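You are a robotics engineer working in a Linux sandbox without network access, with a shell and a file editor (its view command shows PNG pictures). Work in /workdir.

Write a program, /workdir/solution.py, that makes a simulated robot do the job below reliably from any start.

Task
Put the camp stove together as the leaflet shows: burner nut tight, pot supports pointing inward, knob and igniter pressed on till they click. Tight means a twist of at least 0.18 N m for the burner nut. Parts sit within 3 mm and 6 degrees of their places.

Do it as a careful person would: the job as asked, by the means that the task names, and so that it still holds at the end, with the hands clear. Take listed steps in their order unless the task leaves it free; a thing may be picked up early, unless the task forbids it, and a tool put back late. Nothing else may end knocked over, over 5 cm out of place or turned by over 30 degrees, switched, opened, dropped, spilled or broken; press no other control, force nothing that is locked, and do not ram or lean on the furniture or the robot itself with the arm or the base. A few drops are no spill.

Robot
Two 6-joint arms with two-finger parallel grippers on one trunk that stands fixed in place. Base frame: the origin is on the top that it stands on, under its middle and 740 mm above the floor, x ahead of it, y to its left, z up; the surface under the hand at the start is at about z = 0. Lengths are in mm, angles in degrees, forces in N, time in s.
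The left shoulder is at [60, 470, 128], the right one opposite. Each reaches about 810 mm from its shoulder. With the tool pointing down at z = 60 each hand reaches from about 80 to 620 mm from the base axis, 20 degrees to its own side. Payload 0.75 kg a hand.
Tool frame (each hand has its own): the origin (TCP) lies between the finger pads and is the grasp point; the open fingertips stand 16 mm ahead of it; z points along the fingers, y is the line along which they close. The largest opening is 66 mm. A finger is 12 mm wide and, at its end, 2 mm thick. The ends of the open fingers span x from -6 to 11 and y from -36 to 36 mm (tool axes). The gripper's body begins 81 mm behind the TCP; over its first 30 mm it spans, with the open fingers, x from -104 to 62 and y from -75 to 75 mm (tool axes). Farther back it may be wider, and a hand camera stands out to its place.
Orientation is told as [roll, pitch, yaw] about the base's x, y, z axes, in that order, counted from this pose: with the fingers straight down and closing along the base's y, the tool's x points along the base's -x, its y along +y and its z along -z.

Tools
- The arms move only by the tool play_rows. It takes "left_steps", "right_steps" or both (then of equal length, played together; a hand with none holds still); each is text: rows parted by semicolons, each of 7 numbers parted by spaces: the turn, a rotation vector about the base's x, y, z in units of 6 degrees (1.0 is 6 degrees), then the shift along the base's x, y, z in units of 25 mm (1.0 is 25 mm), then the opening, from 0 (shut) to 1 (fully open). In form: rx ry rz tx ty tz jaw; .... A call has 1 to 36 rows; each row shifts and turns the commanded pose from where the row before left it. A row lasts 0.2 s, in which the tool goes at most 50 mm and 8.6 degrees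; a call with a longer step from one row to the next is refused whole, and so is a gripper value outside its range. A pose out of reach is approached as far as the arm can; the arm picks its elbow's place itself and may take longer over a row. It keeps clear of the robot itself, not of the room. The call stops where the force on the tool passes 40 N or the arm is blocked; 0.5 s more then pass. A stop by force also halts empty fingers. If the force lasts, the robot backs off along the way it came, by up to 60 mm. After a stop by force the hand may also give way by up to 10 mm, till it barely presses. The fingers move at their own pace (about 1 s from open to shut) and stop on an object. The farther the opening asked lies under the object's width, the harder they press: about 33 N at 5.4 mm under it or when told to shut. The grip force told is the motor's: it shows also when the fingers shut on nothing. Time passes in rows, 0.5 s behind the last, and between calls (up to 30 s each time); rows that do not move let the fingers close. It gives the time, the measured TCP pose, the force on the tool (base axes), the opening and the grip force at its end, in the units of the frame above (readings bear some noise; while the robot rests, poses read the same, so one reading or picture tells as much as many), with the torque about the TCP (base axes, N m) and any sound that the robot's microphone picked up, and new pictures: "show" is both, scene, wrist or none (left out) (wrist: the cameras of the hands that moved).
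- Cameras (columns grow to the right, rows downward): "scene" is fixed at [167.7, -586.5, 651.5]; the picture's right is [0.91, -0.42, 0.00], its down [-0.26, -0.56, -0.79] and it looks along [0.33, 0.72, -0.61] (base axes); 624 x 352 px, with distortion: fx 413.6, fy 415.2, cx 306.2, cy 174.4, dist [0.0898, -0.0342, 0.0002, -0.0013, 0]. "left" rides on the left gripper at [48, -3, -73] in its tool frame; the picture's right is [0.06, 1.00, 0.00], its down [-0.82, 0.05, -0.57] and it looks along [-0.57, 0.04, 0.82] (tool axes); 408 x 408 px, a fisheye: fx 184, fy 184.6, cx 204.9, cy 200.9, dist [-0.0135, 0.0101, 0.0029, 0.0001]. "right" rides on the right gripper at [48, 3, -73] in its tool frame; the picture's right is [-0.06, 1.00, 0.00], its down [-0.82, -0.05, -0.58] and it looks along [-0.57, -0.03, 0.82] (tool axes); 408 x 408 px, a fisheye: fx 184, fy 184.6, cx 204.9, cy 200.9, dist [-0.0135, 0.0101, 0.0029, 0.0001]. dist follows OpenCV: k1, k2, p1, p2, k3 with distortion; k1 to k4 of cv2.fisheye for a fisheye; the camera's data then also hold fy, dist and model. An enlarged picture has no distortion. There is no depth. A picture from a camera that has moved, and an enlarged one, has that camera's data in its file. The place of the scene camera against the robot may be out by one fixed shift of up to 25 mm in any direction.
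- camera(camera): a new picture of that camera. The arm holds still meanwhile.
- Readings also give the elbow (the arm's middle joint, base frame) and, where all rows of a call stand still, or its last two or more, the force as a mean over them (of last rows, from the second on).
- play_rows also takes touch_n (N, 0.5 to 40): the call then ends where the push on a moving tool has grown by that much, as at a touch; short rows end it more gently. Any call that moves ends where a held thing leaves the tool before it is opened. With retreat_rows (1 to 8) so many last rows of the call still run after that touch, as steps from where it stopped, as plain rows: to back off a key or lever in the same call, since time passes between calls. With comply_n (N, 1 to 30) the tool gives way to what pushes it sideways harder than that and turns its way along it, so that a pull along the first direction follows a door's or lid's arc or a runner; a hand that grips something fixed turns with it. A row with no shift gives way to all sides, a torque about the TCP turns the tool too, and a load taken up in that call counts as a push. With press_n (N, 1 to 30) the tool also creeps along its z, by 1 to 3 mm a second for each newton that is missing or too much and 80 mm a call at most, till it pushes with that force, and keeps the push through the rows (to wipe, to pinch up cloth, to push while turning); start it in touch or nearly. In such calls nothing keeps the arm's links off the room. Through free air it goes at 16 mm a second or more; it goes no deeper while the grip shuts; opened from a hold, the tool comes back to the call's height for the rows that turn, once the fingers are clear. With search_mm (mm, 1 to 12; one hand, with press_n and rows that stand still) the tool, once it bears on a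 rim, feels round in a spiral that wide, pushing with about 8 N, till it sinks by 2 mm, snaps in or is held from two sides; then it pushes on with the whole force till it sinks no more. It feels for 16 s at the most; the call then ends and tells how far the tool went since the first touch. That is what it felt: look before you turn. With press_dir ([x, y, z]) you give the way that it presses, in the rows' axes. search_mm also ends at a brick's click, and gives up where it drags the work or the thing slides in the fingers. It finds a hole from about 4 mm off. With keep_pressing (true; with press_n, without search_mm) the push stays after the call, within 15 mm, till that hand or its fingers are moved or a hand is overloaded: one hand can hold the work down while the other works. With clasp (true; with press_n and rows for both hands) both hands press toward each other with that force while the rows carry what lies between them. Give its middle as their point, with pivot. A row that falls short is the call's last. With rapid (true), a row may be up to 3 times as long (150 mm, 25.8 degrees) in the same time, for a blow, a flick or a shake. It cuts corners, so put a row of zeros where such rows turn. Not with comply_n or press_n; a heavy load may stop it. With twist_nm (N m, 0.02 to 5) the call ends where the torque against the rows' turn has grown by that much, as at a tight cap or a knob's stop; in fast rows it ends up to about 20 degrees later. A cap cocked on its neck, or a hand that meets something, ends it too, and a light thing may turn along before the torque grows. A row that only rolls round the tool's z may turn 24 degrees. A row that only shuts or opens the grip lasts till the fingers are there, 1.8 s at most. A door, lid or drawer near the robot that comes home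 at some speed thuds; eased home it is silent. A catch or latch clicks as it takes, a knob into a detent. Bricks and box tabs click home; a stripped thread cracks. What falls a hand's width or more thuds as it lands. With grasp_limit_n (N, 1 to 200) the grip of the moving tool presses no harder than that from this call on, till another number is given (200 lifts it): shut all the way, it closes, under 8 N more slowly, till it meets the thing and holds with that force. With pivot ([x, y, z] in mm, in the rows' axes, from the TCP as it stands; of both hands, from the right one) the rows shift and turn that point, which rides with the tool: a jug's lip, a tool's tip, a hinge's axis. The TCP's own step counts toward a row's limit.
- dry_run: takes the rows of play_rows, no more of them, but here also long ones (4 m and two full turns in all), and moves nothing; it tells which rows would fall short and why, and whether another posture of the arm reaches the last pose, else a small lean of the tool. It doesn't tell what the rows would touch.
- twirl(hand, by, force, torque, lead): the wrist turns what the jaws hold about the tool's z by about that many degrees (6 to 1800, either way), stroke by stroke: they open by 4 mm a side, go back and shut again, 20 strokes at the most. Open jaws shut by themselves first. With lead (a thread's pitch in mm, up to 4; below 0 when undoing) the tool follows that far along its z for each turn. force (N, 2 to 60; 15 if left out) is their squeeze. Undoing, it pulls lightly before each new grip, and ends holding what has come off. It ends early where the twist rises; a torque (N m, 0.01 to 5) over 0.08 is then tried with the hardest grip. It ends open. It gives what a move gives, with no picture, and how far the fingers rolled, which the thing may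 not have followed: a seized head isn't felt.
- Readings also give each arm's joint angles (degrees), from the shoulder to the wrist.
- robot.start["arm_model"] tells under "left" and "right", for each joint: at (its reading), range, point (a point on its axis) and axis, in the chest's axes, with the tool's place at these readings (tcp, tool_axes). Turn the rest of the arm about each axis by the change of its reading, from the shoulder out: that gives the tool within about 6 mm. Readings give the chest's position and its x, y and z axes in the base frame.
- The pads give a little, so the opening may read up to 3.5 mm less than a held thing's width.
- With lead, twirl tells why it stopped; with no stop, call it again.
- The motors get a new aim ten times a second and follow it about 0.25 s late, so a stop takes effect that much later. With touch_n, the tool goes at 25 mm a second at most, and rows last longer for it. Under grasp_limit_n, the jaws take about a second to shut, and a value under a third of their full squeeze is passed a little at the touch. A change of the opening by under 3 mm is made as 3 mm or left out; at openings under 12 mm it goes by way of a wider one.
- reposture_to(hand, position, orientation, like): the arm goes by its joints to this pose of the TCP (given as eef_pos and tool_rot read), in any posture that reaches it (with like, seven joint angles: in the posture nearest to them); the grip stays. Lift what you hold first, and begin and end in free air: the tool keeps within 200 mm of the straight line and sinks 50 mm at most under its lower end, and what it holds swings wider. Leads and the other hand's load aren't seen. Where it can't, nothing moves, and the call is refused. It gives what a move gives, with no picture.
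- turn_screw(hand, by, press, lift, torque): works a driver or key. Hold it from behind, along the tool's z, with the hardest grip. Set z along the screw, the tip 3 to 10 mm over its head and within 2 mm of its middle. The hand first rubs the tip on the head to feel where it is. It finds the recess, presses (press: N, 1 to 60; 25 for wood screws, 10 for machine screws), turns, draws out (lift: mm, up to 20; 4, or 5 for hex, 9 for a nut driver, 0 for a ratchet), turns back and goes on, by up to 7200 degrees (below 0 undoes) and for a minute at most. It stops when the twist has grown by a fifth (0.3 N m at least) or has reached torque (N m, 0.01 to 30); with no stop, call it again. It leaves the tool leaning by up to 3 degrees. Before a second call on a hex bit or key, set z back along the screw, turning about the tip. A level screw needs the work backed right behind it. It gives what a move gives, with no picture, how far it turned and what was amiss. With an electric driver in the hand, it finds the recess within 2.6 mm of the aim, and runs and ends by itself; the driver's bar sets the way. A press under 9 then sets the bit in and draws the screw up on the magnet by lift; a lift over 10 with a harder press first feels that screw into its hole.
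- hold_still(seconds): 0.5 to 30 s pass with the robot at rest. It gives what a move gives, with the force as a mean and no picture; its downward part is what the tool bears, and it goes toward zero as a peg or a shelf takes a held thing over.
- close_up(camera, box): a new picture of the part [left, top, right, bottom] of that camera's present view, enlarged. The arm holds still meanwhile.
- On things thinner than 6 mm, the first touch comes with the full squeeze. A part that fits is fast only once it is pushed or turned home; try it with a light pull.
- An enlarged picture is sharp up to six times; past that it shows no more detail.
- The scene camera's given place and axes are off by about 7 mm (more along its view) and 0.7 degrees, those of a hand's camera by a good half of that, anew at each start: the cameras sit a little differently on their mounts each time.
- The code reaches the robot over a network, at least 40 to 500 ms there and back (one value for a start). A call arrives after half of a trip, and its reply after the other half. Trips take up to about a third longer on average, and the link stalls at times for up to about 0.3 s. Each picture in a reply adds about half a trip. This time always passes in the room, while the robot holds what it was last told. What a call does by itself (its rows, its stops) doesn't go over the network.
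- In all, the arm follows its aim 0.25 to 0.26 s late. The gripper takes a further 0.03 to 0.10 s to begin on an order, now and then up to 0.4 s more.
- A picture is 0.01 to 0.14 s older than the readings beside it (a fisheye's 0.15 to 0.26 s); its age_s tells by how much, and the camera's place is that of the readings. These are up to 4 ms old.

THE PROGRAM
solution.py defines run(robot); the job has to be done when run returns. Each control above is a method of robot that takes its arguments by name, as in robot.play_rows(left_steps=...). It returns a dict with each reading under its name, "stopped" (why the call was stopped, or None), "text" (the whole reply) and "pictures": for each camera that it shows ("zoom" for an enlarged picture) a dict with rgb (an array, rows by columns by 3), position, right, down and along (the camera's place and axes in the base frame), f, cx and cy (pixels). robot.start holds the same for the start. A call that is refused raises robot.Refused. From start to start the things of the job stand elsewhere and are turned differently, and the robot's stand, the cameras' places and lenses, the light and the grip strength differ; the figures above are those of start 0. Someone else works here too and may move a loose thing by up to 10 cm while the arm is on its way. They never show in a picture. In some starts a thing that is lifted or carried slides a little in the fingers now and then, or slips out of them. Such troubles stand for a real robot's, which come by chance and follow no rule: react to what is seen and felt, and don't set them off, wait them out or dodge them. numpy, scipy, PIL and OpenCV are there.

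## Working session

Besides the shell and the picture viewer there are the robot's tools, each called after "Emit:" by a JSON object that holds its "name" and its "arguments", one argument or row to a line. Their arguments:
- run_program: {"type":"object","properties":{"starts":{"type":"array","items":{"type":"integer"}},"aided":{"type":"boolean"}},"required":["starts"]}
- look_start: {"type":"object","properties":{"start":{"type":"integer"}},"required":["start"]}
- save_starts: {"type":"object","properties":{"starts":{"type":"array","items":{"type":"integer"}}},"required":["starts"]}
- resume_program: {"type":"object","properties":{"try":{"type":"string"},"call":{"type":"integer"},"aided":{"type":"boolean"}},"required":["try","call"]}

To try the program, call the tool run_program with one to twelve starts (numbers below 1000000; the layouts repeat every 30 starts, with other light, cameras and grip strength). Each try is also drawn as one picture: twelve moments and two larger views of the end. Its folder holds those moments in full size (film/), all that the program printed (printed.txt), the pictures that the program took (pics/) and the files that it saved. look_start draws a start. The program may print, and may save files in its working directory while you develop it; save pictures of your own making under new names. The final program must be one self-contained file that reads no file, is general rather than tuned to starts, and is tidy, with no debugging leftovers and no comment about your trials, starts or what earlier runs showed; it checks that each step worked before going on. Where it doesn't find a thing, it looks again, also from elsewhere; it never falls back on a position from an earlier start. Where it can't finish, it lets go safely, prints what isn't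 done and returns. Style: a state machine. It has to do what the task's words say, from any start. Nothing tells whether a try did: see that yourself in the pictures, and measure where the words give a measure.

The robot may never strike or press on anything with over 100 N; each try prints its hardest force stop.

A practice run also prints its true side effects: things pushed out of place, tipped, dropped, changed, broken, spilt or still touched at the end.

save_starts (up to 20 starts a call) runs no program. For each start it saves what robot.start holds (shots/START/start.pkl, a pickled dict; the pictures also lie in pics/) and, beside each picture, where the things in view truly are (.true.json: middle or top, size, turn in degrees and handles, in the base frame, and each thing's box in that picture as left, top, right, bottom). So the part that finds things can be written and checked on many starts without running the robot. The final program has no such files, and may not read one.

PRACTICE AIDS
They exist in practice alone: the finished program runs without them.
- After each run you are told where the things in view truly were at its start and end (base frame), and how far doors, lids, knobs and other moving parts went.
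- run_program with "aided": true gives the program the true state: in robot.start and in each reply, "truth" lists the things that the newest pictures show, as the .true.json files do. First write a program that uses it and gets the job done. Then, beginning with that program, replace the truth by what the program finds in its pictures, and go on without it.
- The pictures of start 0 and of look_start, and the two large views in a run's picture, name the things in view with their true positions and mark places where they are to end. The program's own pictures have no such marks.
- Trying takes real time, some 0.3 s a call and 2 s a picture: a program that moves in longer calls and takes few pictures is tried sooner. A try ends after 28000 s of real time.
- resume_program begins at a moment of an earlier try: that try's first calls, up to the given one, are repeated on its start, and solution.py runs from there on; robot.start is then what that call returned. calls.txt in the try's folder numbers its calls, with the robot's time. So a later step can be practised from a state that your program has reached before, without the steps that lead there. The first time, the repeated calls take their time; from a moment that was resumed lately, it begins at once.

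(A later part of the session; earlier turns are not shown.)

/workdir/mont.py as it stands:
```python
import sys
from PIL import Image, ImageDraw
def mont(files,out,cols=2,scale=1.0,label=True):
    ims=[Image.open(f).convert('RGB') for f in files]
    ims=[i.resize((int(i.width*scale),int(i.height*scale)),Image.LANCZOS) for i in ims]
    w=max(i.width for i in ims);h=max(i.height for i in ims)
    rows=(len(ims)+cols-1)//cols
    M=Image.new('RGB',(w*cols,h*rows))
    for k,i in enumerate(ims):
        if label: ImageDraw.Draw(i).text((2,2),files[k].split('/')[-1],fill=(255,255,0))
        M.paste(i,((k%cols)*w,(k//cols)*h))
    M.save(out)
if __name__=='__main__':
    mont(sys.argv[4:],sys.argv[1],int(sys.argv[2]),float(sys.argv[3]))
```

View /workdir/t/a.png

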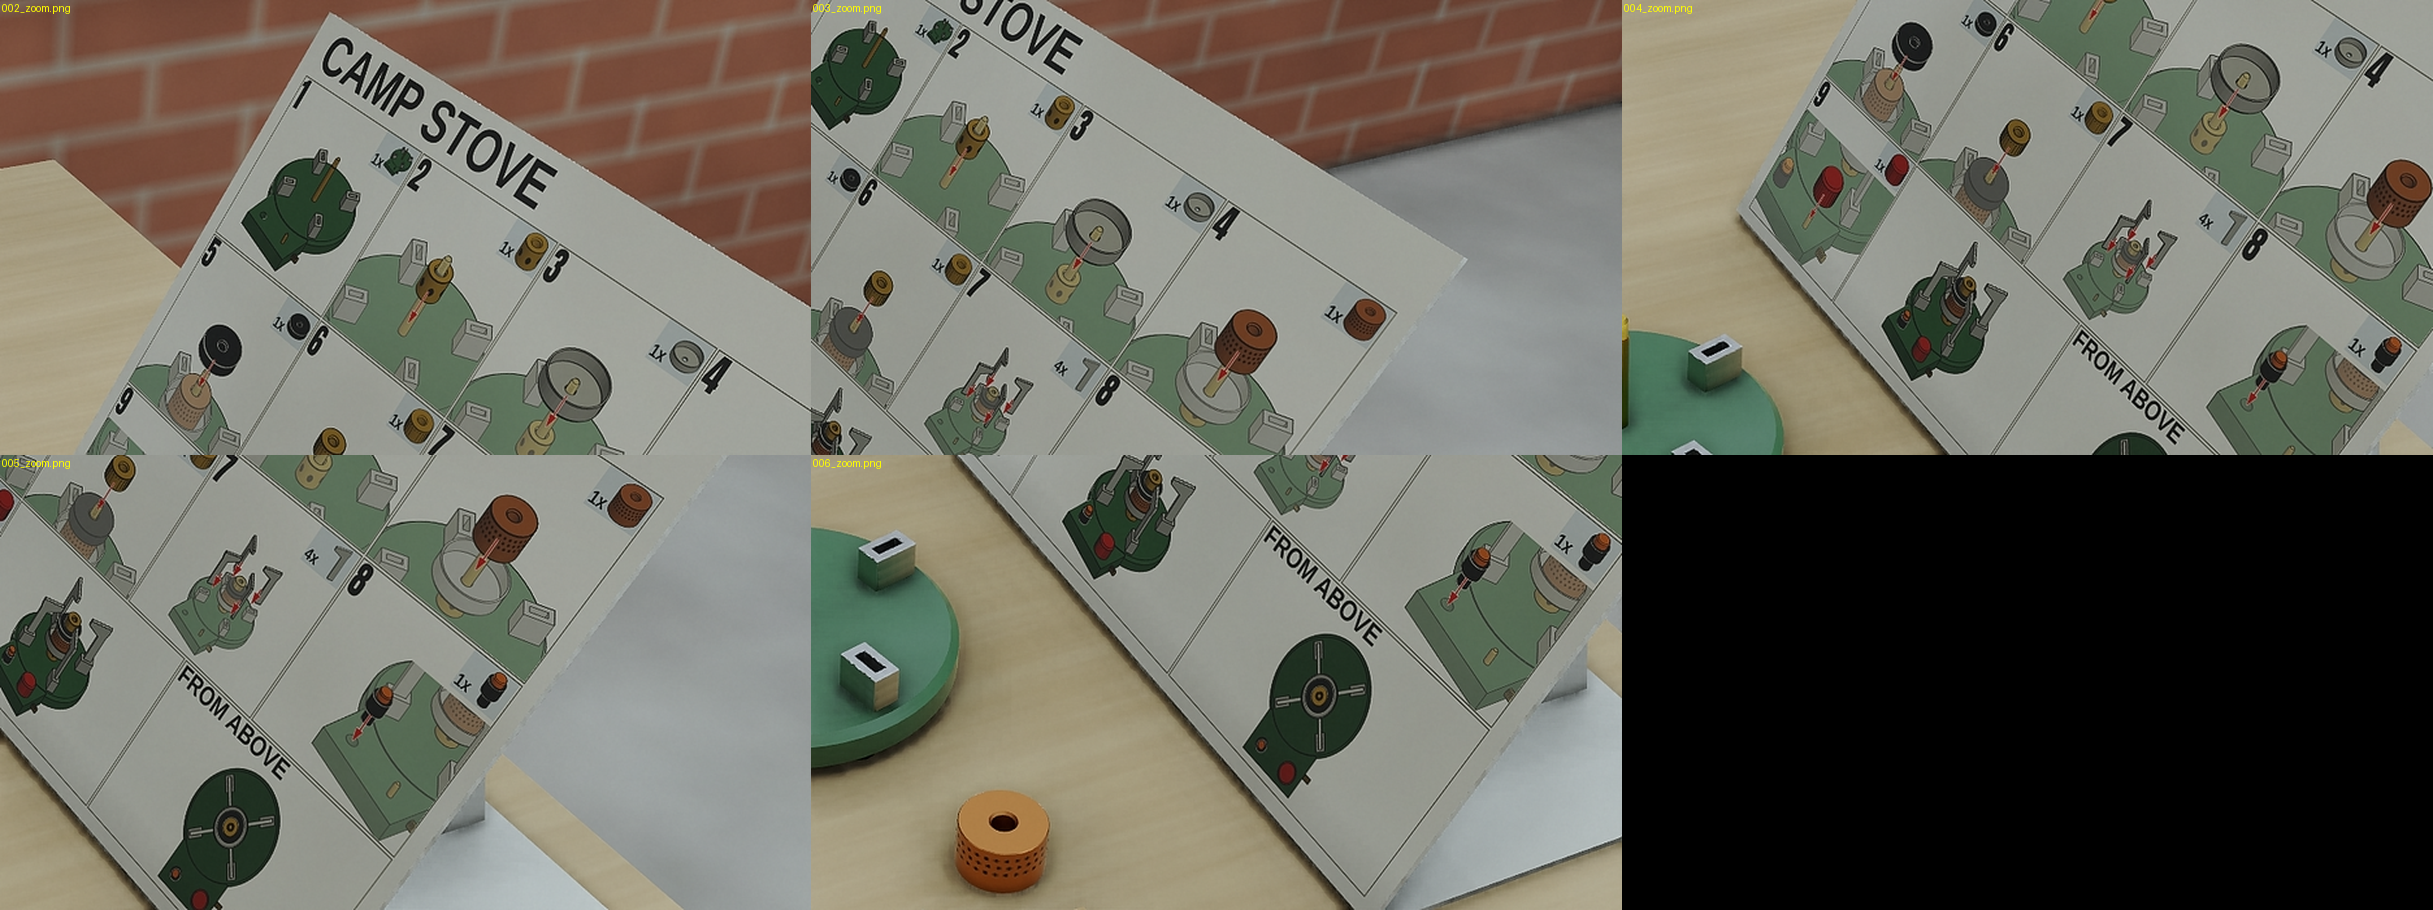

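View /workdir/t/b.png

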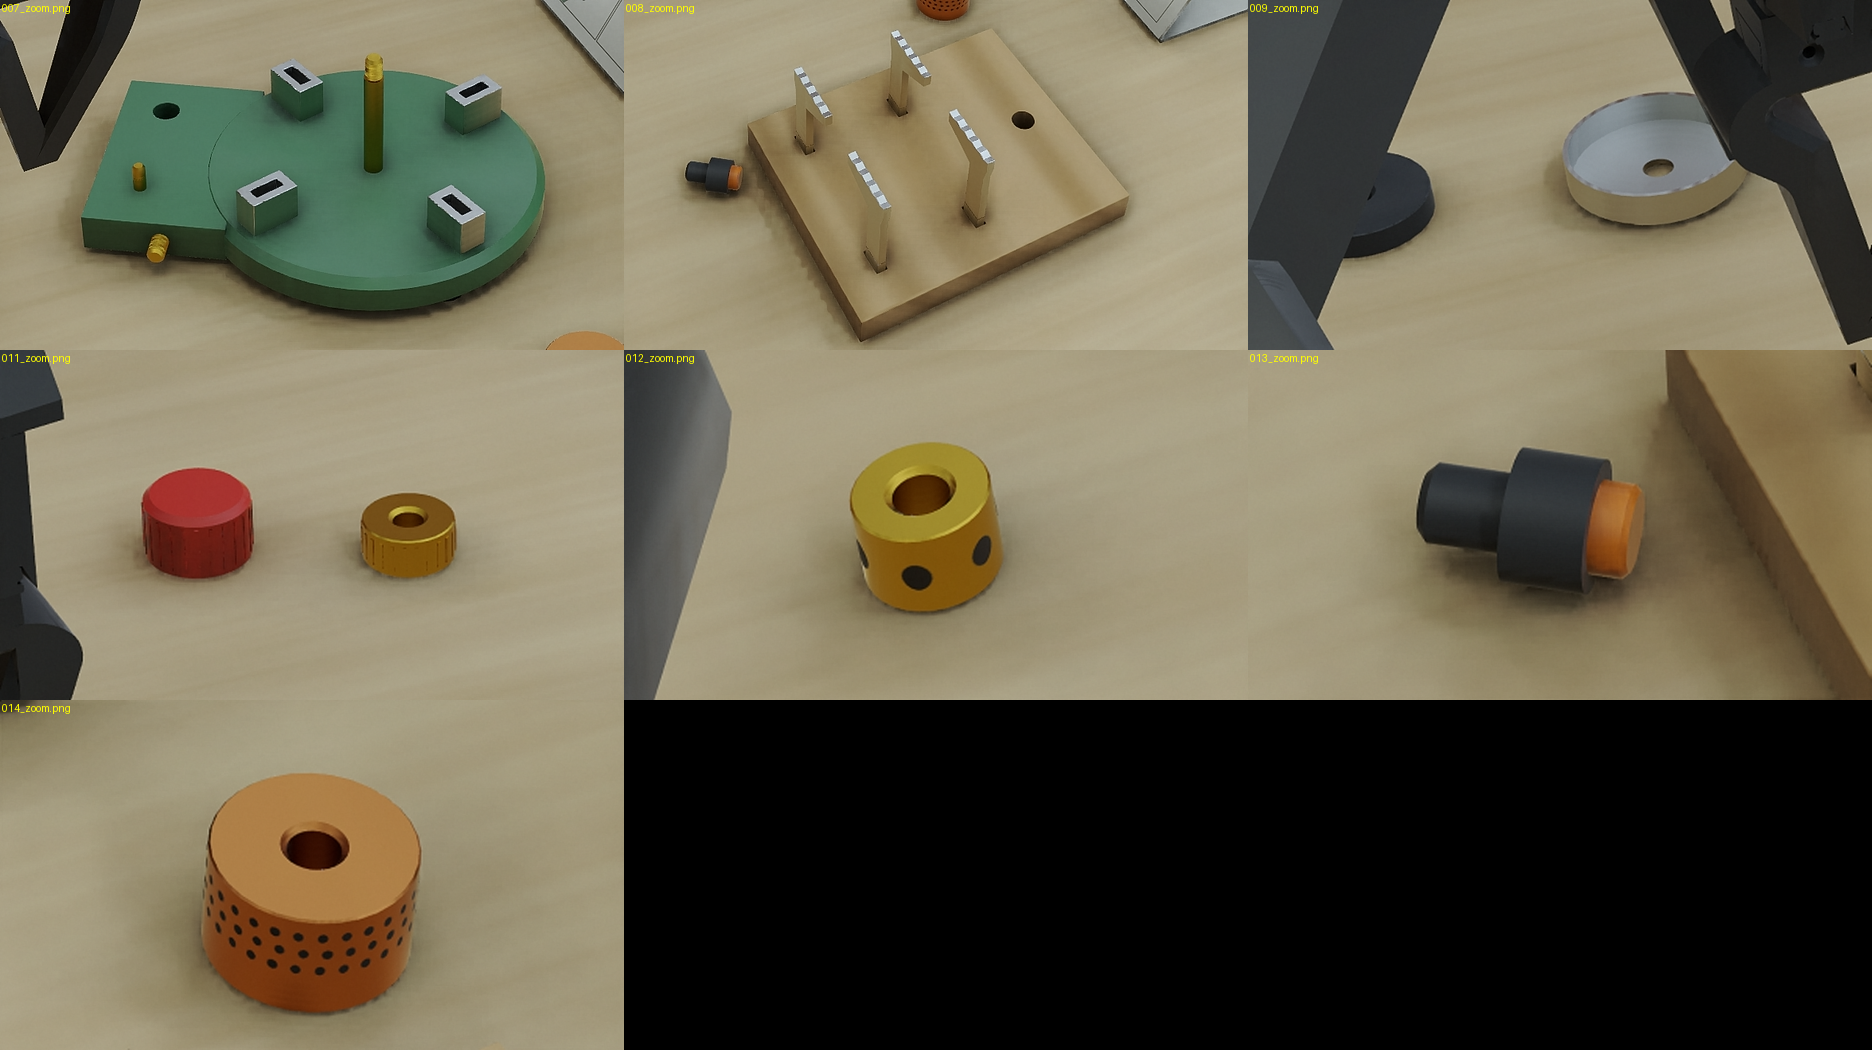

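```bash
cd /workdir; python3 mont.py t/a.png 3 1 shots/{0,1,2,3,4,5,6,7,8,9,10,11,12,13,14}/pics/000_scene.png; cat > lay.py <<'EOF'
import json,sys,pickle,glob
for s in map(int,sys.argv[1:]):
    seen={}
    for c in ('scene','left','right'):
        for t in json.load(open(f'shots/{s}/pics/000_{c}.true.json'))['things']:
            seen[(t['name'],tuple(t['centre']))]=t
    st=pickle.load(open(f'shots/{s}/start.pkl','rb'))
    print('start',s,st['left_eef_pos'],st['right_eef_pos'],st['chest position'],st['pictures']['scene']['position'], st['pictures']['scene']['along'])
    for k,t in sorted(seen.items()):
        print('   %-22s'%t['name'],t['centre'],t['size'],t['yaw'],t['tilt'],t['foot_top_z'])
EOF
python3 lay.py 0 1 2 3 4 5 6 7 8 9 10 11 12 13 14
```

```text
start 0 [296.7, 191.9, 258.7] [268.1, -106.6, 274.2] [0.1, -0.0, 128.1] [ 167.7 -586.5  651.5] [ 0.3293  0.7168 -0.6146]
   brass air collar       [229.0, 30.0, 9.0] [24.0, 23.0, 18.0] 9.0 0 [0.0, 18.0]
   burner nut             [534.0, 325.0, 6.0] [26.0, 25.0, 12.0] 3.0 0 [0.0, 12.0]
   camp stove base        [452.0, 102.0, 43.0] [160.0, 206.0, 85.0] -121.0 0 [0.0, 85.0]
   copper burner head     [503.0, -64.0, 12.0] [38.0, 36.0, 23.0] -4.0 0 [0.0, 23.0]
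   flame disc             [203.0, 301.0, 5.0] [46.0, 44.0, 9.0] -80.0 0 [0.0, 9.0]
   pot support            [359.0, -166.0, 43.0] [40.0, 5.0, 74.0] 93.0 0 [6.0, 80.0]
   pot support            [363.0, -234.0, 43.0] [40.0, 5.0, 74.0] -87.0 0 [6.0, 80.0]
   pot support            [424.0, -162.0, 43.0] [40.0, 5.0, 74.0] 93.0 0 [6.0, 80.0]
   pot support            [428.0, -230.0, 43.0] [40.0, 5.0, 74.0] -87.0 0 [6.0, 80.0]
   push igniter           [302.0, -147.0, 10.0] [20.0, 20.0, 33.0] 57.0 90 [-3.0, 23.0]
   red gas knob           [480.0, 349.0, 10.0] [30.0, 30.0, 19.0] 175.0 0 [0.0, 19.0]
   slotted wooden block   [426.0, -196.0, 10.0] [150.0, 180.0, 20.0] -87.0 0 [0.0, 20.0]
   wind guard             [295.0, 286.0, 7.0] [58.0, 58.0, 13.0] -124.0 0 [0.0, 13.0]
start 1 [288.2, 7.6, 216.8] [335.3, -248.6, 242.2] [-0.1, 0.0, 128.1] [-415.3  966.7 1061.8] [ 0.4804 -0.6641 -0.5729]
   brass air collar       [421.0, 230.0, 9.0] [24.0, 23.0, 18.0] -23.0 0 [0.0, 18.0]
   burner nut             [487.0, 81.0, 6.0] [26.0, 25.0, 12.0] -171.0 0 [0.0, 12.0]
   camp stove base        [371.0, -90.0, 43.0] [160.0, 206.0, 85.0] 98.0 0 [0.0, 85.0]
   copper burner head     [578.0, -150.0, 12.0] [38.0, 36.0, 23.0] -117.0 0 [0.0, 23.0]
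   flame disc             [468.0, 142.0, 5.0] [46.0, 44.0, 9.0] 157.0 0 [0.0, 9.0]
   leaflet                [717.0, -138.0, 133.0] [420.0, 193.0, 265.0] -91.0 0 [0.0, 265.0]
   pot support            [364.0, -353.0, 43.0] [40.0, 5.0, 74.0] -94.0 0 [6.0, 80.0]
   pot support            [368.0, -285.0, 43.0] [40.0, 5.0, 74.0] 86.0 0 [6.0, 80.0]
   pot support            [429.0, -357.0, 43.0] [40.0, 5.0, 74.0] -94.0 0 [6.0, 80.0]
   pot support            [433.0, -289.0, 43.0] [40.0, 5.0, 74.0] 86.0 0 [6.0, 80.0]
   push igniter           [274.0, -286.0, 10.0] [20.0, 20.0, 33.0] -55.0 90 [-4.0, 24.0]
   red gas knob           [568.0, 158.0, 10.0] [30.0, 30.0, 19.0] -53.0 0 [0.0, 19.0]
   slotted wooden block   [431.0, -323.0, 10.0] [150.0, 180.0, 20.0] -94.0 0 [0.0, 20.0]
   wind guard             [367.0, 101.0, 7.0] [58.0, 58.0, 13.0] -114.0 0 [0.0, 13.0]
start 2 [313.2, 163.0, 272.1] [343.5, -79.8, 217.5] [-0.0, -0.0, 127.9] [ -106.2 -1033.8   625.4] [ 0.3008  0.8608 -0.4106]
   brass air collar       [365.0, 101.0, 9.0] [24.0, 23.0, 18.0] -91.0 0 [0.0, 18.0]
   burner nut             [381.0, 161.0, 6.0] [26.0, 25.0, 12.0] 7.0 0 [0.0, 12.0]
   camp stove base        [187.0, 17.0, 43.0] [160.0, 206.0, 85.0] 15.0 0 [0.0, 85.0]
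   copper burner head     [286.0, 281.0, 12.0] [38.0, 36.0, 23.0] -141.0 0 [0.0, 23.0]
   flame disc             [108.0, 177.0, 5.0] [46.0, 44.0, 9.0] -1.0 0 [0.0, 9.0]
   leaflet                [596.0, 72.0, 133.0] [420.0, 193.0, 265.0] -85.0 0 [0.0, 265.0]
   pot support            [227.0, -205.0, 43.0] [40.0, 5.0, 74.0] 92.0 0 [6.0, 80.0]
   pot support            [230.0, -273.0, 43.0] [40.0, 5.0, 74.0] -88.0 0 [6.0, 80.0]
   pot support            [292.0, -203.0, 43.0] [40.0, 5.0, 74.0] 92.0 0 [6.0, 80.0]
   pot support            [295.0, -271.0, 43.0] [40.0, 5.0, 74.0] -88.0 0 [6.0, 80.0]
   push igniter           [525.0, -208.0, 10.0] [20.0, 20.0, 33.0] -114.0 90 [0.0, 20.0]
   red gas knob           [432.0, 102.0, 10.0] [30.0, 30.0, 19.0] -153.0 0 [0.0, 19.0]
   slotted wooden block   [294.0, -237.0, 10.0] [150.0, 180.0, 20.0] -88.0 0 [0.0, 20.0]
   wind guard             [369.0, -20.0, 7.0] [58.0, 58.0, 13.0] 4.0 0 [0.0, 13.0]
start 3 [299.9, 187.2, 281.4] [352.3, -28.5, 213.7] [-0.0, 0.1, 128.1] [-144.8 -369.6  802.4] [ 0.3723  0.4496 -0.8119]
   brass air collar       [280.0, 333.0, 9.0] [24.0, 23.0, 18.0] -36.0 0 [0.0, 18.0]
   burner nut             [288.0, 222.0, 6.0] [26.0, 25.0, 12.0] 60.0 0 [0.0, 12.0]
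   camp stove base        [209.0, 90.0, 43.0] [160.0, 206.0, 85.0] 94.0 0 [0.0, 85.0]
   copper burner head     [403.0, 141.0, 12.0] [38.0, 36.0, 23.0] -111.0 0 [0.0, 23.0]
   flame disc             [251.0, 433.0, 5.0] [46.0, 44.0, 9.0] 56.0 0 [0.0, 9.0]
   leaflet                [571.0, 70.0, 133.0] [420.0, 193.0, 265.0] -93.0 0 [0.0, 265.0]
   pot support            [232.0, -125.0, 43.0] [40.0, 5.0, 74.0] 93.0 0 [6.0, 80.0]
   pot support            [235.0, -193.0, 43.0] [40.0, 5.0, 74.0] -87.0 0 [6.0, 80.0]
   pot support            [297.0, -122.0, 43.0] [40.0, 5.0, 74.0] 93.0 0 [6.0, 80.0]
   pot support            [300.0, -190.0, 43.0] [40.0, 5.0, 74.0] -87.0 0 [6.0, 80.0]
   push igniter           [61.0, -229.0, 10.0] [20.0, 20.0, 33.0] 74.0 90 [-1.0, 22.0]
   red gas knob           [374.0, 229.0, 10.0] [30.0, 30.0, 19.0] -91.0 0 [0.0, 19.0]
   slotted wooden block   [298.0, -156.0, 10.0] [150.0, 180.0, 20.0] -87.0 0 [0.0, 20.0]
   wind guard             [405.0, 417.0, 7.0] [58.0, 58.0, 13.0] 68.0 0 [0.0, 13.0]
start 4 [327.5, 259.8, 277.1] [349.9, -48.0, 216.6] [0.1, -0.1, 128.2] [-111.1  872.  1038.7] [ 0.3516 -0.5833 -0.7322]
   brass air collar       [329.0, 310.0, 9.0] [24.0, 23.0, 18.0] 175.0 0 [0.0, 18.0]
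   burner nut             [616.0, 339.0, 6.0] [26.0, 25.0, 12.0] 18.0 0 [0.0, 12.0]
   camp stove base        [209.0, 118.0, 43.0] [160.0, 206.0, 85.0] 28.0 0 [0.0, 85.0]
   copper burner head     [383.0, 76.0, 12.0] [38.0, 36.0, 23.0] -50.0 0 [0.0, 23.0]
   flame disc             [303.0, 385.0, 5.0] [46.0, 44.0, 9.0] 165.0 0 [0.0, 9.0]
   leaflet                [706.0, 52.0, 133.0] [420.0, 193.0, 265.0] -97.0 0 [0.0, 265.0]
   pot support            [343.0, -207.0, 43.0] [40.0, 5.0, 74.0] -104.0 0 [6.0, 80.0]
   pot support            [359.0, -141.0, 43.0] [40.0, 5.0, 74.0] 76.0 0 [6.0, 80.0]
   pot support            [407.0, -222.0, 43.0] [40.0, 5.0, 74.0] -104.0 0 [6.0, 80.0]
   pot support            [423.0, -156.0, 43.0] [40.0, 5.0, 74.0] 76.0 0 [6.0, 80.0]
   push igniter           [324.0, -56.0, 10.0] [20.0, 20.0, 33.0] -8.0 90 [-2.0, 22.0]
   red gas knob           [445.0, 358.0, 10.0] [30.0, 30.0, 19.0] -44.0 0 [0.0, 19.0]
   slotted wooden block   [415.0, -189.0, 10.0] [150.0, 180.0, 20.0] -104.0 0 [0.0, 20.0]
   wind guard             [450.0, 282.0, 7.0] [58.0, 58.0, 13.0] -58.0 0 [0.0, 13.0]
start 5 [347.9, 54.4, 215.6] [401.2, -313.7, 238.8] [-0.1, 0.2, 127.9] [-159.5  713.1 1420.5] [ 0.3127 -0.5297 -0.7884]
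   brass air collar       [364.0, -234.0, 9.0] [24.0, 23.0, 18.0] 141.0 0 [0.0, 18.0]
   burner nut             [441.0, 28.0, 6.0] [26.0, 25.0, 12.0] -142.0 0 [0.0, 12.0]
   camp stove base        [407.0, -100.0, 43.0] [160.0, 206.0, 85.0] -90.0 0 [0.0, 85.0]
   copper burner head     [389.0, 105.0, 12.0] [38.0, 36.0, 23.0] 18.0 0 [0.0, 23.0]
   flame disc             [251.0, 12.0, 5.0] [46.0, 44.0, 9.0] 44.0 0 [0.0, 9.0]
   leaflet                [699.0, -135.0, 133.0] [420.0, 193.0, 265.0] -88.0 0 [0.0, 265.0]
   pot support            [401.0, -319.0, 43.0] [40.0, 5.0, 74.0] 93.0 0 [6.0, 80.0]
   pot support            [404.0, -387.0, 43.0] [40.0, 5.0, 74.0] -87.0 0 [6.0, 80.0]
   pot support            [466.0, -316.0, 43.0] [40.0, 5.0, 74.0] 93.0 0 [6.0, 80.0]
   pot support            [469.0, -384.0, 43.0] [40.0, 5.0, 74.0] -87.0 0 [6.0, 80.0]
   push igniter           [434.0, -229.0, 10.0] [20.0, 20.0, 33.0] 102.0 90 [0.0, 20.0]
   red gas knob           [552.0, -2.0, 10.0] [30.0, 30.0, 19.0] 76.0 0 [0.0, 19.0]
   slotted wooden block   [467.0, -350.0, 10.0] [150.0, 180.0, 20.0] -87.0 0 [0.0, 20.0]
   wind guard             [418.0, 197.0, 7.0] [58.0, 58.0, 13.0] -142.0 0 [0.0, 13.0]
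start 6 [375.6, 181.3, 217.0] [341.6, -86.9, 244.8] [-0.1, -0.1, 127.9] [-511.   618.2  850.2] [ 0.6126 -0.535  -0.5818]
   brass air collar       [83.0, 107.0, 9.0] [24.0, 23.0, 18.0] 147.0 0 [0.0, 18.0]
   burner nut             [340.0, 273.0, 6.0] [26.0, 25.0, 12.0] 68.0 0 [0.0, 12.0]
   camp stove base        [320.0, -22.0, 43.0] [160.0, 206.0, 85.0] -89.0 0 [0.0, 85.0]
   copper burner head     [182.0, 195.0, 12.0] [38.0, 36.0, 23.0] 1.0 0 [0.0, 23.0]
   flame disc             [134.0, 10.0, 5.0] [46.0, 44.0, 9.0] -2.0 0 [0.0, 9.0]
   leaflet                [583.0, 125.0, 133.0] [420.0, 193.0, 265.0] -85.0 0 [0.0, 265.0]
   pot support            [266.0, -215.0, 43.0] [40.0, 5.0, 74.0] 96.0 0 [6.0, 80.0]
   pot support            [273.0, -282.0, 43.0] [40.0, 5.0, 74.0] -84.0 0 [6.0, 80.0]
   pot support            [330.0, -207.0, 43.0] [40.0, 5.0, 74.0] 96.0 0 [6.0, 80.0]
   pot support            [338.0, -275.0, 43.0] [40.0, 5.0, 74.0] -84.0 0 [6.0, 80.0]
   push igniter           [359.0, -132.0, 10.0] [20.0, 20.0, 33.0] -167.0 90 [0.0, 20.0]
   red gas knob           [410.0, 239.0, 10.0] [30.0, 30.0, 19.0] -68.0 0 [0.0, 19.0]
   slotted wooden block   [334.0, -241.0, 10.0] [150.0, 180.0, 20.0] -84.0 0 [0.0, 20.0]
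   wind guard             [325.0, 135.0, 7.0] [58.0, 58.0, 13.0] 6.0 0 [0.0, 13.0]
start 7 [395.9, 470.4, 203.6] [320.4, -468.4, 310.7] [-0.1, 0.1, 128.1] [-155.7  600.5  789.8] [ 0.4783 -0.6279 -0.614 ]
   brass air collar       [309.0, 49.0, 9.0] [24.0, 23.0, 18.0] 26.0 0 [0.0, 18.0]
   burner nut             [469.0, -146.0, 6.0] [26.0, 25.0, 12.0] -164.0 0 [0.0, 12.0]
   camp stove base        [306.0, -94.0, 43.0] [160.0, 206.0, 85.0] -94.0 0 [0.0, 85.0]
   copper burner head     [135.0, -133.0, 12.0] [38.0, 36.0, 23.0] 136.0 0 [0.0, 23.0]
   flame disc             [230.0, 88.0, 5.0] [46.0, 44.0, 9.0] 89.0 0 [0.0, 9.0]
   pot support            [218.0, -358.0, 43.0] [40.0, 5.0, 74.0] -111.0 0 [6.0, 80.0]
   pot support            [242.0, -294.0, 43.0] [40.0, 5.0, 74.0] 69.0 0 [6.0, 80.0]
   pot support            [279.0, -381.0, 43.0] [40.0, 5.0, 74.0] -111.0 0 [6.0, 80.0]
   pot support            [303.0, -317.0, 43.0] [40.0, 5.0, 74.0] 69.0 0 [6.0, 80.0]
   push igniter           [478.0, -58.0, 10.0] [20.0, 20.0, 33.0] -37.0 90 [0.0, 20.0]
   red gas knob           [383.0, 57.0, 10.0] [30.0, 30.0, 19.0] 9.0 0 [0.0, 19.0]
   slotted wooden block   [291.0, -349.0, 10.0] [150.0, 180.0, 20.0] -111.0 0 [0.0, 20.0]
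   wind guard             [333.0, 138.0, 7.0] [58.0, 58.0, 13.0] 26.0 0 [0.0, 13.0]
start 8 [349.8, 41.5, 216.9] [315.1, -326.9, 292.7] [0.0, -0.0, 128.1] [-143.   812.1  929.3] [ 0.3169 -0.6975 -0.6427]
   brass air collar       [435.0, 83.0, 9.0] [24.0, 23.0, 18.0] -53.0 0 [0.0, 18.0]
   burner nut             [469.0, 208.0, 6.0] [26.0, 25.0, 12.0] -103.0 0 [0.0, 12.0]
   camp stove base        [379.0, -108.0, 43.0] [160.0, 206.0, 85.0] -177.0 0 [0.0, 85.0]
   copper burner head     [213.0, -200.0, 12.0] [38.0, 36.0, 23.0] -122.0 0 [0.0, 23.0]
   flame disc             [106.0, 117.0, 5.0] [46.0, 44.0, 9.0] -140.0 0 [0.0, 9.0]
   leaflet                [656.0, -177.0, 133.0] [420.0, 193.0, 265.0] -94.0 0 [0.0, 265.0]
   pot support            [195.0, -354.0, 43.0] [40.0, 5.0, 74.0] 116.0 0 [6.0, 80.0]
   pot support            [225.0, -415.0, 43.0] [40.0, 5.0, 74.0] -64.0 0 [6.0, 80.0]
   pot support            [254.0, -325.0, 43.0] [40.0, 5.0, 74.0] 116.0 0 [6.0, 80.0]
   pot support            [284.0, -386.0, 43.0] [40.0, 5.0, 74.0] -64.0 0 [6.0, 80.0]
   push igniter           [178.0, -72.0, 10.0] [20.0, 20.0, 33.0] -100.0 90 [-2.0, 22.0]
   red gas knob           [528.0, 113.0, 10.0] [30.0, 30.0, 19.0] -73.0 0 [0.0, 19.0]
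   slotted wooden block   [269.0, -355.0, 10.0] [150.0, 180.0, 20.0] -64.0 0 [0.0, 20.0]
   wind guard             [271.0, 268.0, 7.0] [58.0, 58.0, 13.0] -15.0 0 [0.0, 13.0]
start 9 [336.1, 105.3, 217.6] [290.3, -202.1, 312.6] [-0.1, 0.2, 128.0] [-200.8 -362.1  852.4] [ 0.4077  0.4459 -0.7968]
   brass air collar       [459.0, 19.0, 9.0] [24.0, 23.0, 18.0] 74.0 0 [0.0, 18.0]
   burner nut             [457.0, -83.0, 6.0] [26.0, 25.0, 12.0] 164.0 0 [0.0, 12.0]
   camp stove base        [291.0, -13.0, 43.0] [160.0, 206.0, 85.0] -84.0 0 [0.0, 85.0]
   copper burner head     [84.0, 149.0, 12.0] [38.0, 36.0, 23.0] -90.0 0 [0.0, 23.0]
   flame disc             [437.0, 254.0, 5.0] [46.0, 44.0, 9.0] 47.0 0 [0.0, 9.0]
   leaflet                [629.0, -19.0, 133.0] [420.0, 193.0, 265.0] -92.0 0 [0.0, 265.0]
   pot support            [246.0, -210.0, 43.0] [40.0, 5.0, 74.0] 103.0 0 [6.0, 80.0]
   pot support            [261.0, -276.0, 43.0] [40.0, 5.0, 74.0] -77.0 0 [6.0, 80.0]
   pot support            [309.0, -196.0, 43.0] [40.0, 5.0, 74.0] 103.0 0 [6.0, 80.0]
   pot support            [324.0, -262.0, 43.0] [40.0, 5.0, 74.0] -77.0 0 [6.0, 80.0]
   push igniter           [463.0, -144.0, 10.0] [20.0, 20.0, 33.0] 122.0 90 [-2.0, 22.0]
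   red gas knob           [301.0, 289.0, 10.0] [30.0, 30.0, 19.0] 94.0 0 [0.0, 19.0]
   slotted wooden block   [316.0, -229.0, 10.0] [150.0, 180.0, 20.0] -77.0 0 [0.0, 20.0]
   wind guard             [178.0, 244.0, 7.0] [58.0, 58.0, 13.0] 178.0 0 [0.0, 13.0]
start 10 [340.4, 89.7, 217.4] [342.8, -238.5, 218.8] [-0.0, -0.1, 127.9] [-226.6  380.   852.4] [ 0.4723 -0.4185 -0.7758]
   brass air collar       [210.0, 123.0, 9.0] [24.0, 23.0, 18.0] 30.0 0 [0.0, 18.0]
   burner nut             [447.0, 150.0, 6.0] [26.0, 25.0, 12.0] -29.0 0 [0.0, 12.0]
   camp stove base        [278.0, -55.0, 43.0] [160.0, 206.0, 85.0] -93.0 0 [0.0, 85.0]
   copper burner head     [393.0, 109.0, 12.0] [38.0, 36.0, 23.0] -79.0 0 [0.0, 23.0]
   flame disc             [173.0, 313.0, 5.0] [46.0, 44.0, 9.0] 63.0 0 [0.0, 9.0]
   leaflet                [610.0, -115.0, 133.0] [420.0, 193.0, 265.0] -86.0 0 [0.0, 265.0]
   pot support            [146.0, -297.0, 43.0] [40.0, 5.0, 74.0] 109.0 0 [6.0, 80.0]
   pot support            [167.0, -361.0, 43.0] [40.0, 5.0, 74.0] -71.0 0 [6.0, 80.0]
   pot support            [207.0, -276.0, 43.0] [40.0, 5.0, 74.0] 109.0 0 [6.0, 80.0]
   pot support            [229.0, -340.0, 43.0] [40.0, 5.0, 74.0] -71.0 0 [6.0, 80.0]
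   push igniter           [367.0, -282.0, 10.0] [20.0, 20.0, 33.0] -135.0 90 [0.0, 20.0]
   red gas knob           [140.0, 98.0, 10.0] [30.0, 30.0, 19.0] 38.0 0 [0.0, 19.0]
   slotted wooden block   [218.0, -308.0, 10.0] [150.0, 180.0, 20.0] -71.0 0 [0.0, 20.0]
   wind guard             [267.0, 248.0, 7.0] [58.0, 58.0, 13.0] -18.0 0 [0.0, 13.0]
start 11 [326.4, 133.2, 217.2] [338.3, -100.9, 251.3] [-0.1, -0.1, 127.9] [  34.6 -816.2  366.6] [ 0.2487  0.9242 -0.2897]
   brass air collar       [236.0, 179.0, 9.0] [24.0, 23.0, 18.0] -125.0 0 [0.0, 18.0]
   burner nut             [410.0, 120.0, 6.0] [26.0, 25.0, 12.0] -40.0 0 [0.0, 12.0]
   camp stove base        [307.0, 0.0, 43.0] [160.0, 206.0, 85.0] -90.0 0 [0.0, 85.0]
   copper burner head     [261.0, 292.0, 12.0] [38.0, 36.0, 23.0] 34.0 0 [0.0, 23.0]
   flame disc             [346.0, 172.0, 5.0] [46.0, 44.0, 9.0] 48.0 0 [0.0, 9.0]
   leaflet                [591.0, -16.0, 133.0] [420.0, 193.0, 265.0] -91.0 0 [0.0, 265.0]
   pot support            [242.0, -284.0, 43.0] [40.0, 5.0, 74.0] -108.0 0 [6.0, 80.0]
   pot support            [263.0, -220.0, 43.0] [40.0, 5.0, 74.0] 72.0 0 [6.0, 80.0]
   pot support            [304.0, -304.0, 43.0] [40.0, 5.0, 74.0] -108.0 0 [6.0, 80.0]
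   pot support            [325.0, -240.0, 43.0] [40.0, 5.0, 74.0] 72.0 0 [6.0, 80.0]
   push igniter           [290.0, -129.0, 10.0] [20.0, 20.0, 33.0] 138.0 90 [0.0, 21.0]
   red gas knob           [453.0, 51.0, 10.0] [30.0, 30.0, 19.0] 102.0 0 [0.0, 19.0]
   slotted wooden block   [314.0, -272.0, 10.0] [150.0, 180.0, 20.0] -108.0 0 [0.0, 20.0]
   wind guard             [462.0, 295.0, 7.0] [58.0, 58.0, 13.0] 63.0 0 [0.0, 13.0]
start 12 [338.5, 95.9, 217.7] [371.4, -188.9, 218.5] [0.0, -0.0, 127.9] [ 109.1  620.3 1149.3] [ 0.2021 -0.5008 -0.8416]
   brass air collar       [569.0, -20.0, 9.0] [24.0, 23.0, 18.0] -2.0 0 [0.0, 18.0]
   burner nut             [484.0, 294.0, 6.0] [26.0, 25.0, 12.0] 122.0 0 [0.0, 12.0]
   camp stove base        [432.0, -54.0, 43.0] [160.0, 206.0, 85.0] 179.0 0 [0.0, 85.0]
   copper burner head     [566.0, 58.0, 12.0] [38.0, 36.0, 23.0] -170.0 0 [0.0, 23.0]
   flame disc             [484.0, 141.0, 5.0] [46.0, 44.0, 9.0] -154.0 0 [0.0, 9.0]
   leaflet                [724.0, 65.0, 133.0] [420.0, 193.0, 265.0] -93.0 0 [0.0, 265.0]
   pot support            [328.0, -250.0, 43.0] [40.0, 5.0, 74.0] 99.0 0 [6.0, 80.0]
   pot support            [339.0, -317.0, 43.0] [40.0, 5.0, 74.0] -81.0 0 [6.0, 80.0]
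   pot support            [392.0, -240.0, 43.0] [40.0, 5.0, 74.0] 99.0 0 [6.0, 80.0]
   pot support            [403.0, -307.0, 43.0] [40.0, 5.0, 74.0] -81.0 0 [6.0, 80.0]
   push igniter           [564.0, -191.0, 10.0] [20.0, 20.0, 33.0] 67.0 90 [-1.0, 22.0]
   red gas knob           [313.0, -38.0, 10.0] [30.0, 30.0, 19.0] 101.0 0 [0.0, 19.0]
   slotted wooden block   [397.0, -273.0, 10.0] [150.0, 180.0, 20.0] -81.0 0 [0.0, 20.0]
   wind guard             [323.0, 218.0, 7.0] [58.0, 58.0, 13.0] 83.0 0 [0.0, 13.0]
start 13 [332.3, 117.4, 218.2] [335.8, -109.2, 217.7] [0.0, 0.0, 128.1] [-65.6 373.6 825.5] [ 0.3786 -0.4449 -0.8116]
   brass air collar       [296.0, -91.0, 9.0] [24.0, 23.0, 18.0] -132.0 0 [0.0, 18.0]
   burner nut             [567.0, 175.0, 6.0] [26.0, 25.0, 12.0] 92.0 0 [0.0, 12.0]
   camp stove base        [451.0, 7.0, 43.0] [160.0, 206.0, 85.0] -162.0 0 [0.0, 85.0]
   copper burner head     [186.0, 136.0, 12.0] [38.0, 36.0, 23.0] -172.0 0 [0.0, 23.0]
   flame disc             [484.0, 225.0, 5.0] [46.0, 44.0, 9.0] 49.0 0 [0.0, 9.0]
   leaflet                [711.0, 9.0, 133.0] [420.0, 193.0, 265.0] -91.0 0 [0.0, 265.0]
   pot support            [286.0, -265.0, 43.0] [40.0, 5.0, 74.0] 94.0 0 [6.0, 80.0]
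   pot support            [291.0, -333.0, 43.0] [40.0, 5.0, 74.0] -86.0 0 [6.0, 80.0]
   pot support            [351.0, -261.0, 43.0] [40.0, 5.0, 74.0] 94.0 0 [6.0, 80.0]
   pot support            [356.0, -328.0, 43.0] [40.0, 5.0, 74.0] -86.0 0 [6.0, 80.0]
   push igniter           [500.0, -210.0, 10.0] [20.0, 20.0, 33.0] -65.0 90 [0.0, 20.0]
   red gas knob           [268.0, 266.0, 10.0] [30.0, 30.0, 19.0] -131.0 0 [0.0, 19.0]
   slotted wooden block   [353.0, -294.0, 10.0] [150.0, 180.0, 20.0] -86.0 0 [0.0, 20.0]
   wind guard             [284.0, 110.0, 7.0] [58.0, 58.0, 13.0] -17.0 0 [0.0, 13.0]
start 14 [372.3, 187.5, 218.6] [336.8, -105.8, 217.7] [0.1, 0.0, 128.1] [ -33.7  833.3 1098.8] [ 0.2651 -0.5936 -0.7598]
   brass air collar       [533.0, 144.0, 9.0] [24.0, 23.0, 18.0] -86.0 0 [0.0, 18.0]
   burner nut             [597.0, -1.0, 6.0] [26.0, 25.0, 12.0] 116.0 0 [0.0, 12.0]
   camp stove base        [210.0, 95.0, 43.0] [160.0, 206.0, 85.0] -73.0 0 [0.0, 85.0]
   copper burner head     [387.0, 252.0, 12.0] [38.0, 36.0, 23.0] -47.0 0 [0.0, 23.0]
   flame disc             [459.0, 154.0, 5.0] [46.0, 44.0, 9.0] 80.0 0 [0.0, 9.0]
   leaflet                [733.0, 24.0, 133.0] [420.0, 193.0, 265.0] -89.0 0 [0.0, 265.0]
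   pot support            [299.0, -213.0, 43.0] [40.0, 5.0, 74.0] -117.0 0 [6.0, 80.0]
   pot support            [329.0, -152.0, 43.0] [40.0, 5.0, 74.0] 63.0 0 [6.0, 80.0]
   pot support            [357.0, -242.0, 43.0] [40.0, 5.0, 74.0] -117.0 0 [6.0, 80.0]
   pot support            [387.0, -181.0, 43.0] [40.0, 5.0, 74.0] 63.0 0 [6.0, 80.0]
   push igniter           [370.0, -44.0, 10.0] [20.0, 20.0, 33.0] 111.0 90 [0.0, 21.0]
   red gas knob           [547.0, 265.0, 10.0] [30.0, 30.0, 19.0] -115.0 0 [0.0, 19.0]
   slotted wooden block   [372.0, -212.0, 10.0] [150.0, 180.0, 20.0] -117.0 0 [0.0, 20.0]
   wind guard             [493.0, 405.0, 7.0] [58.0, 58.0, 13.0] -117.0 0 [0.0, 13.0]
```

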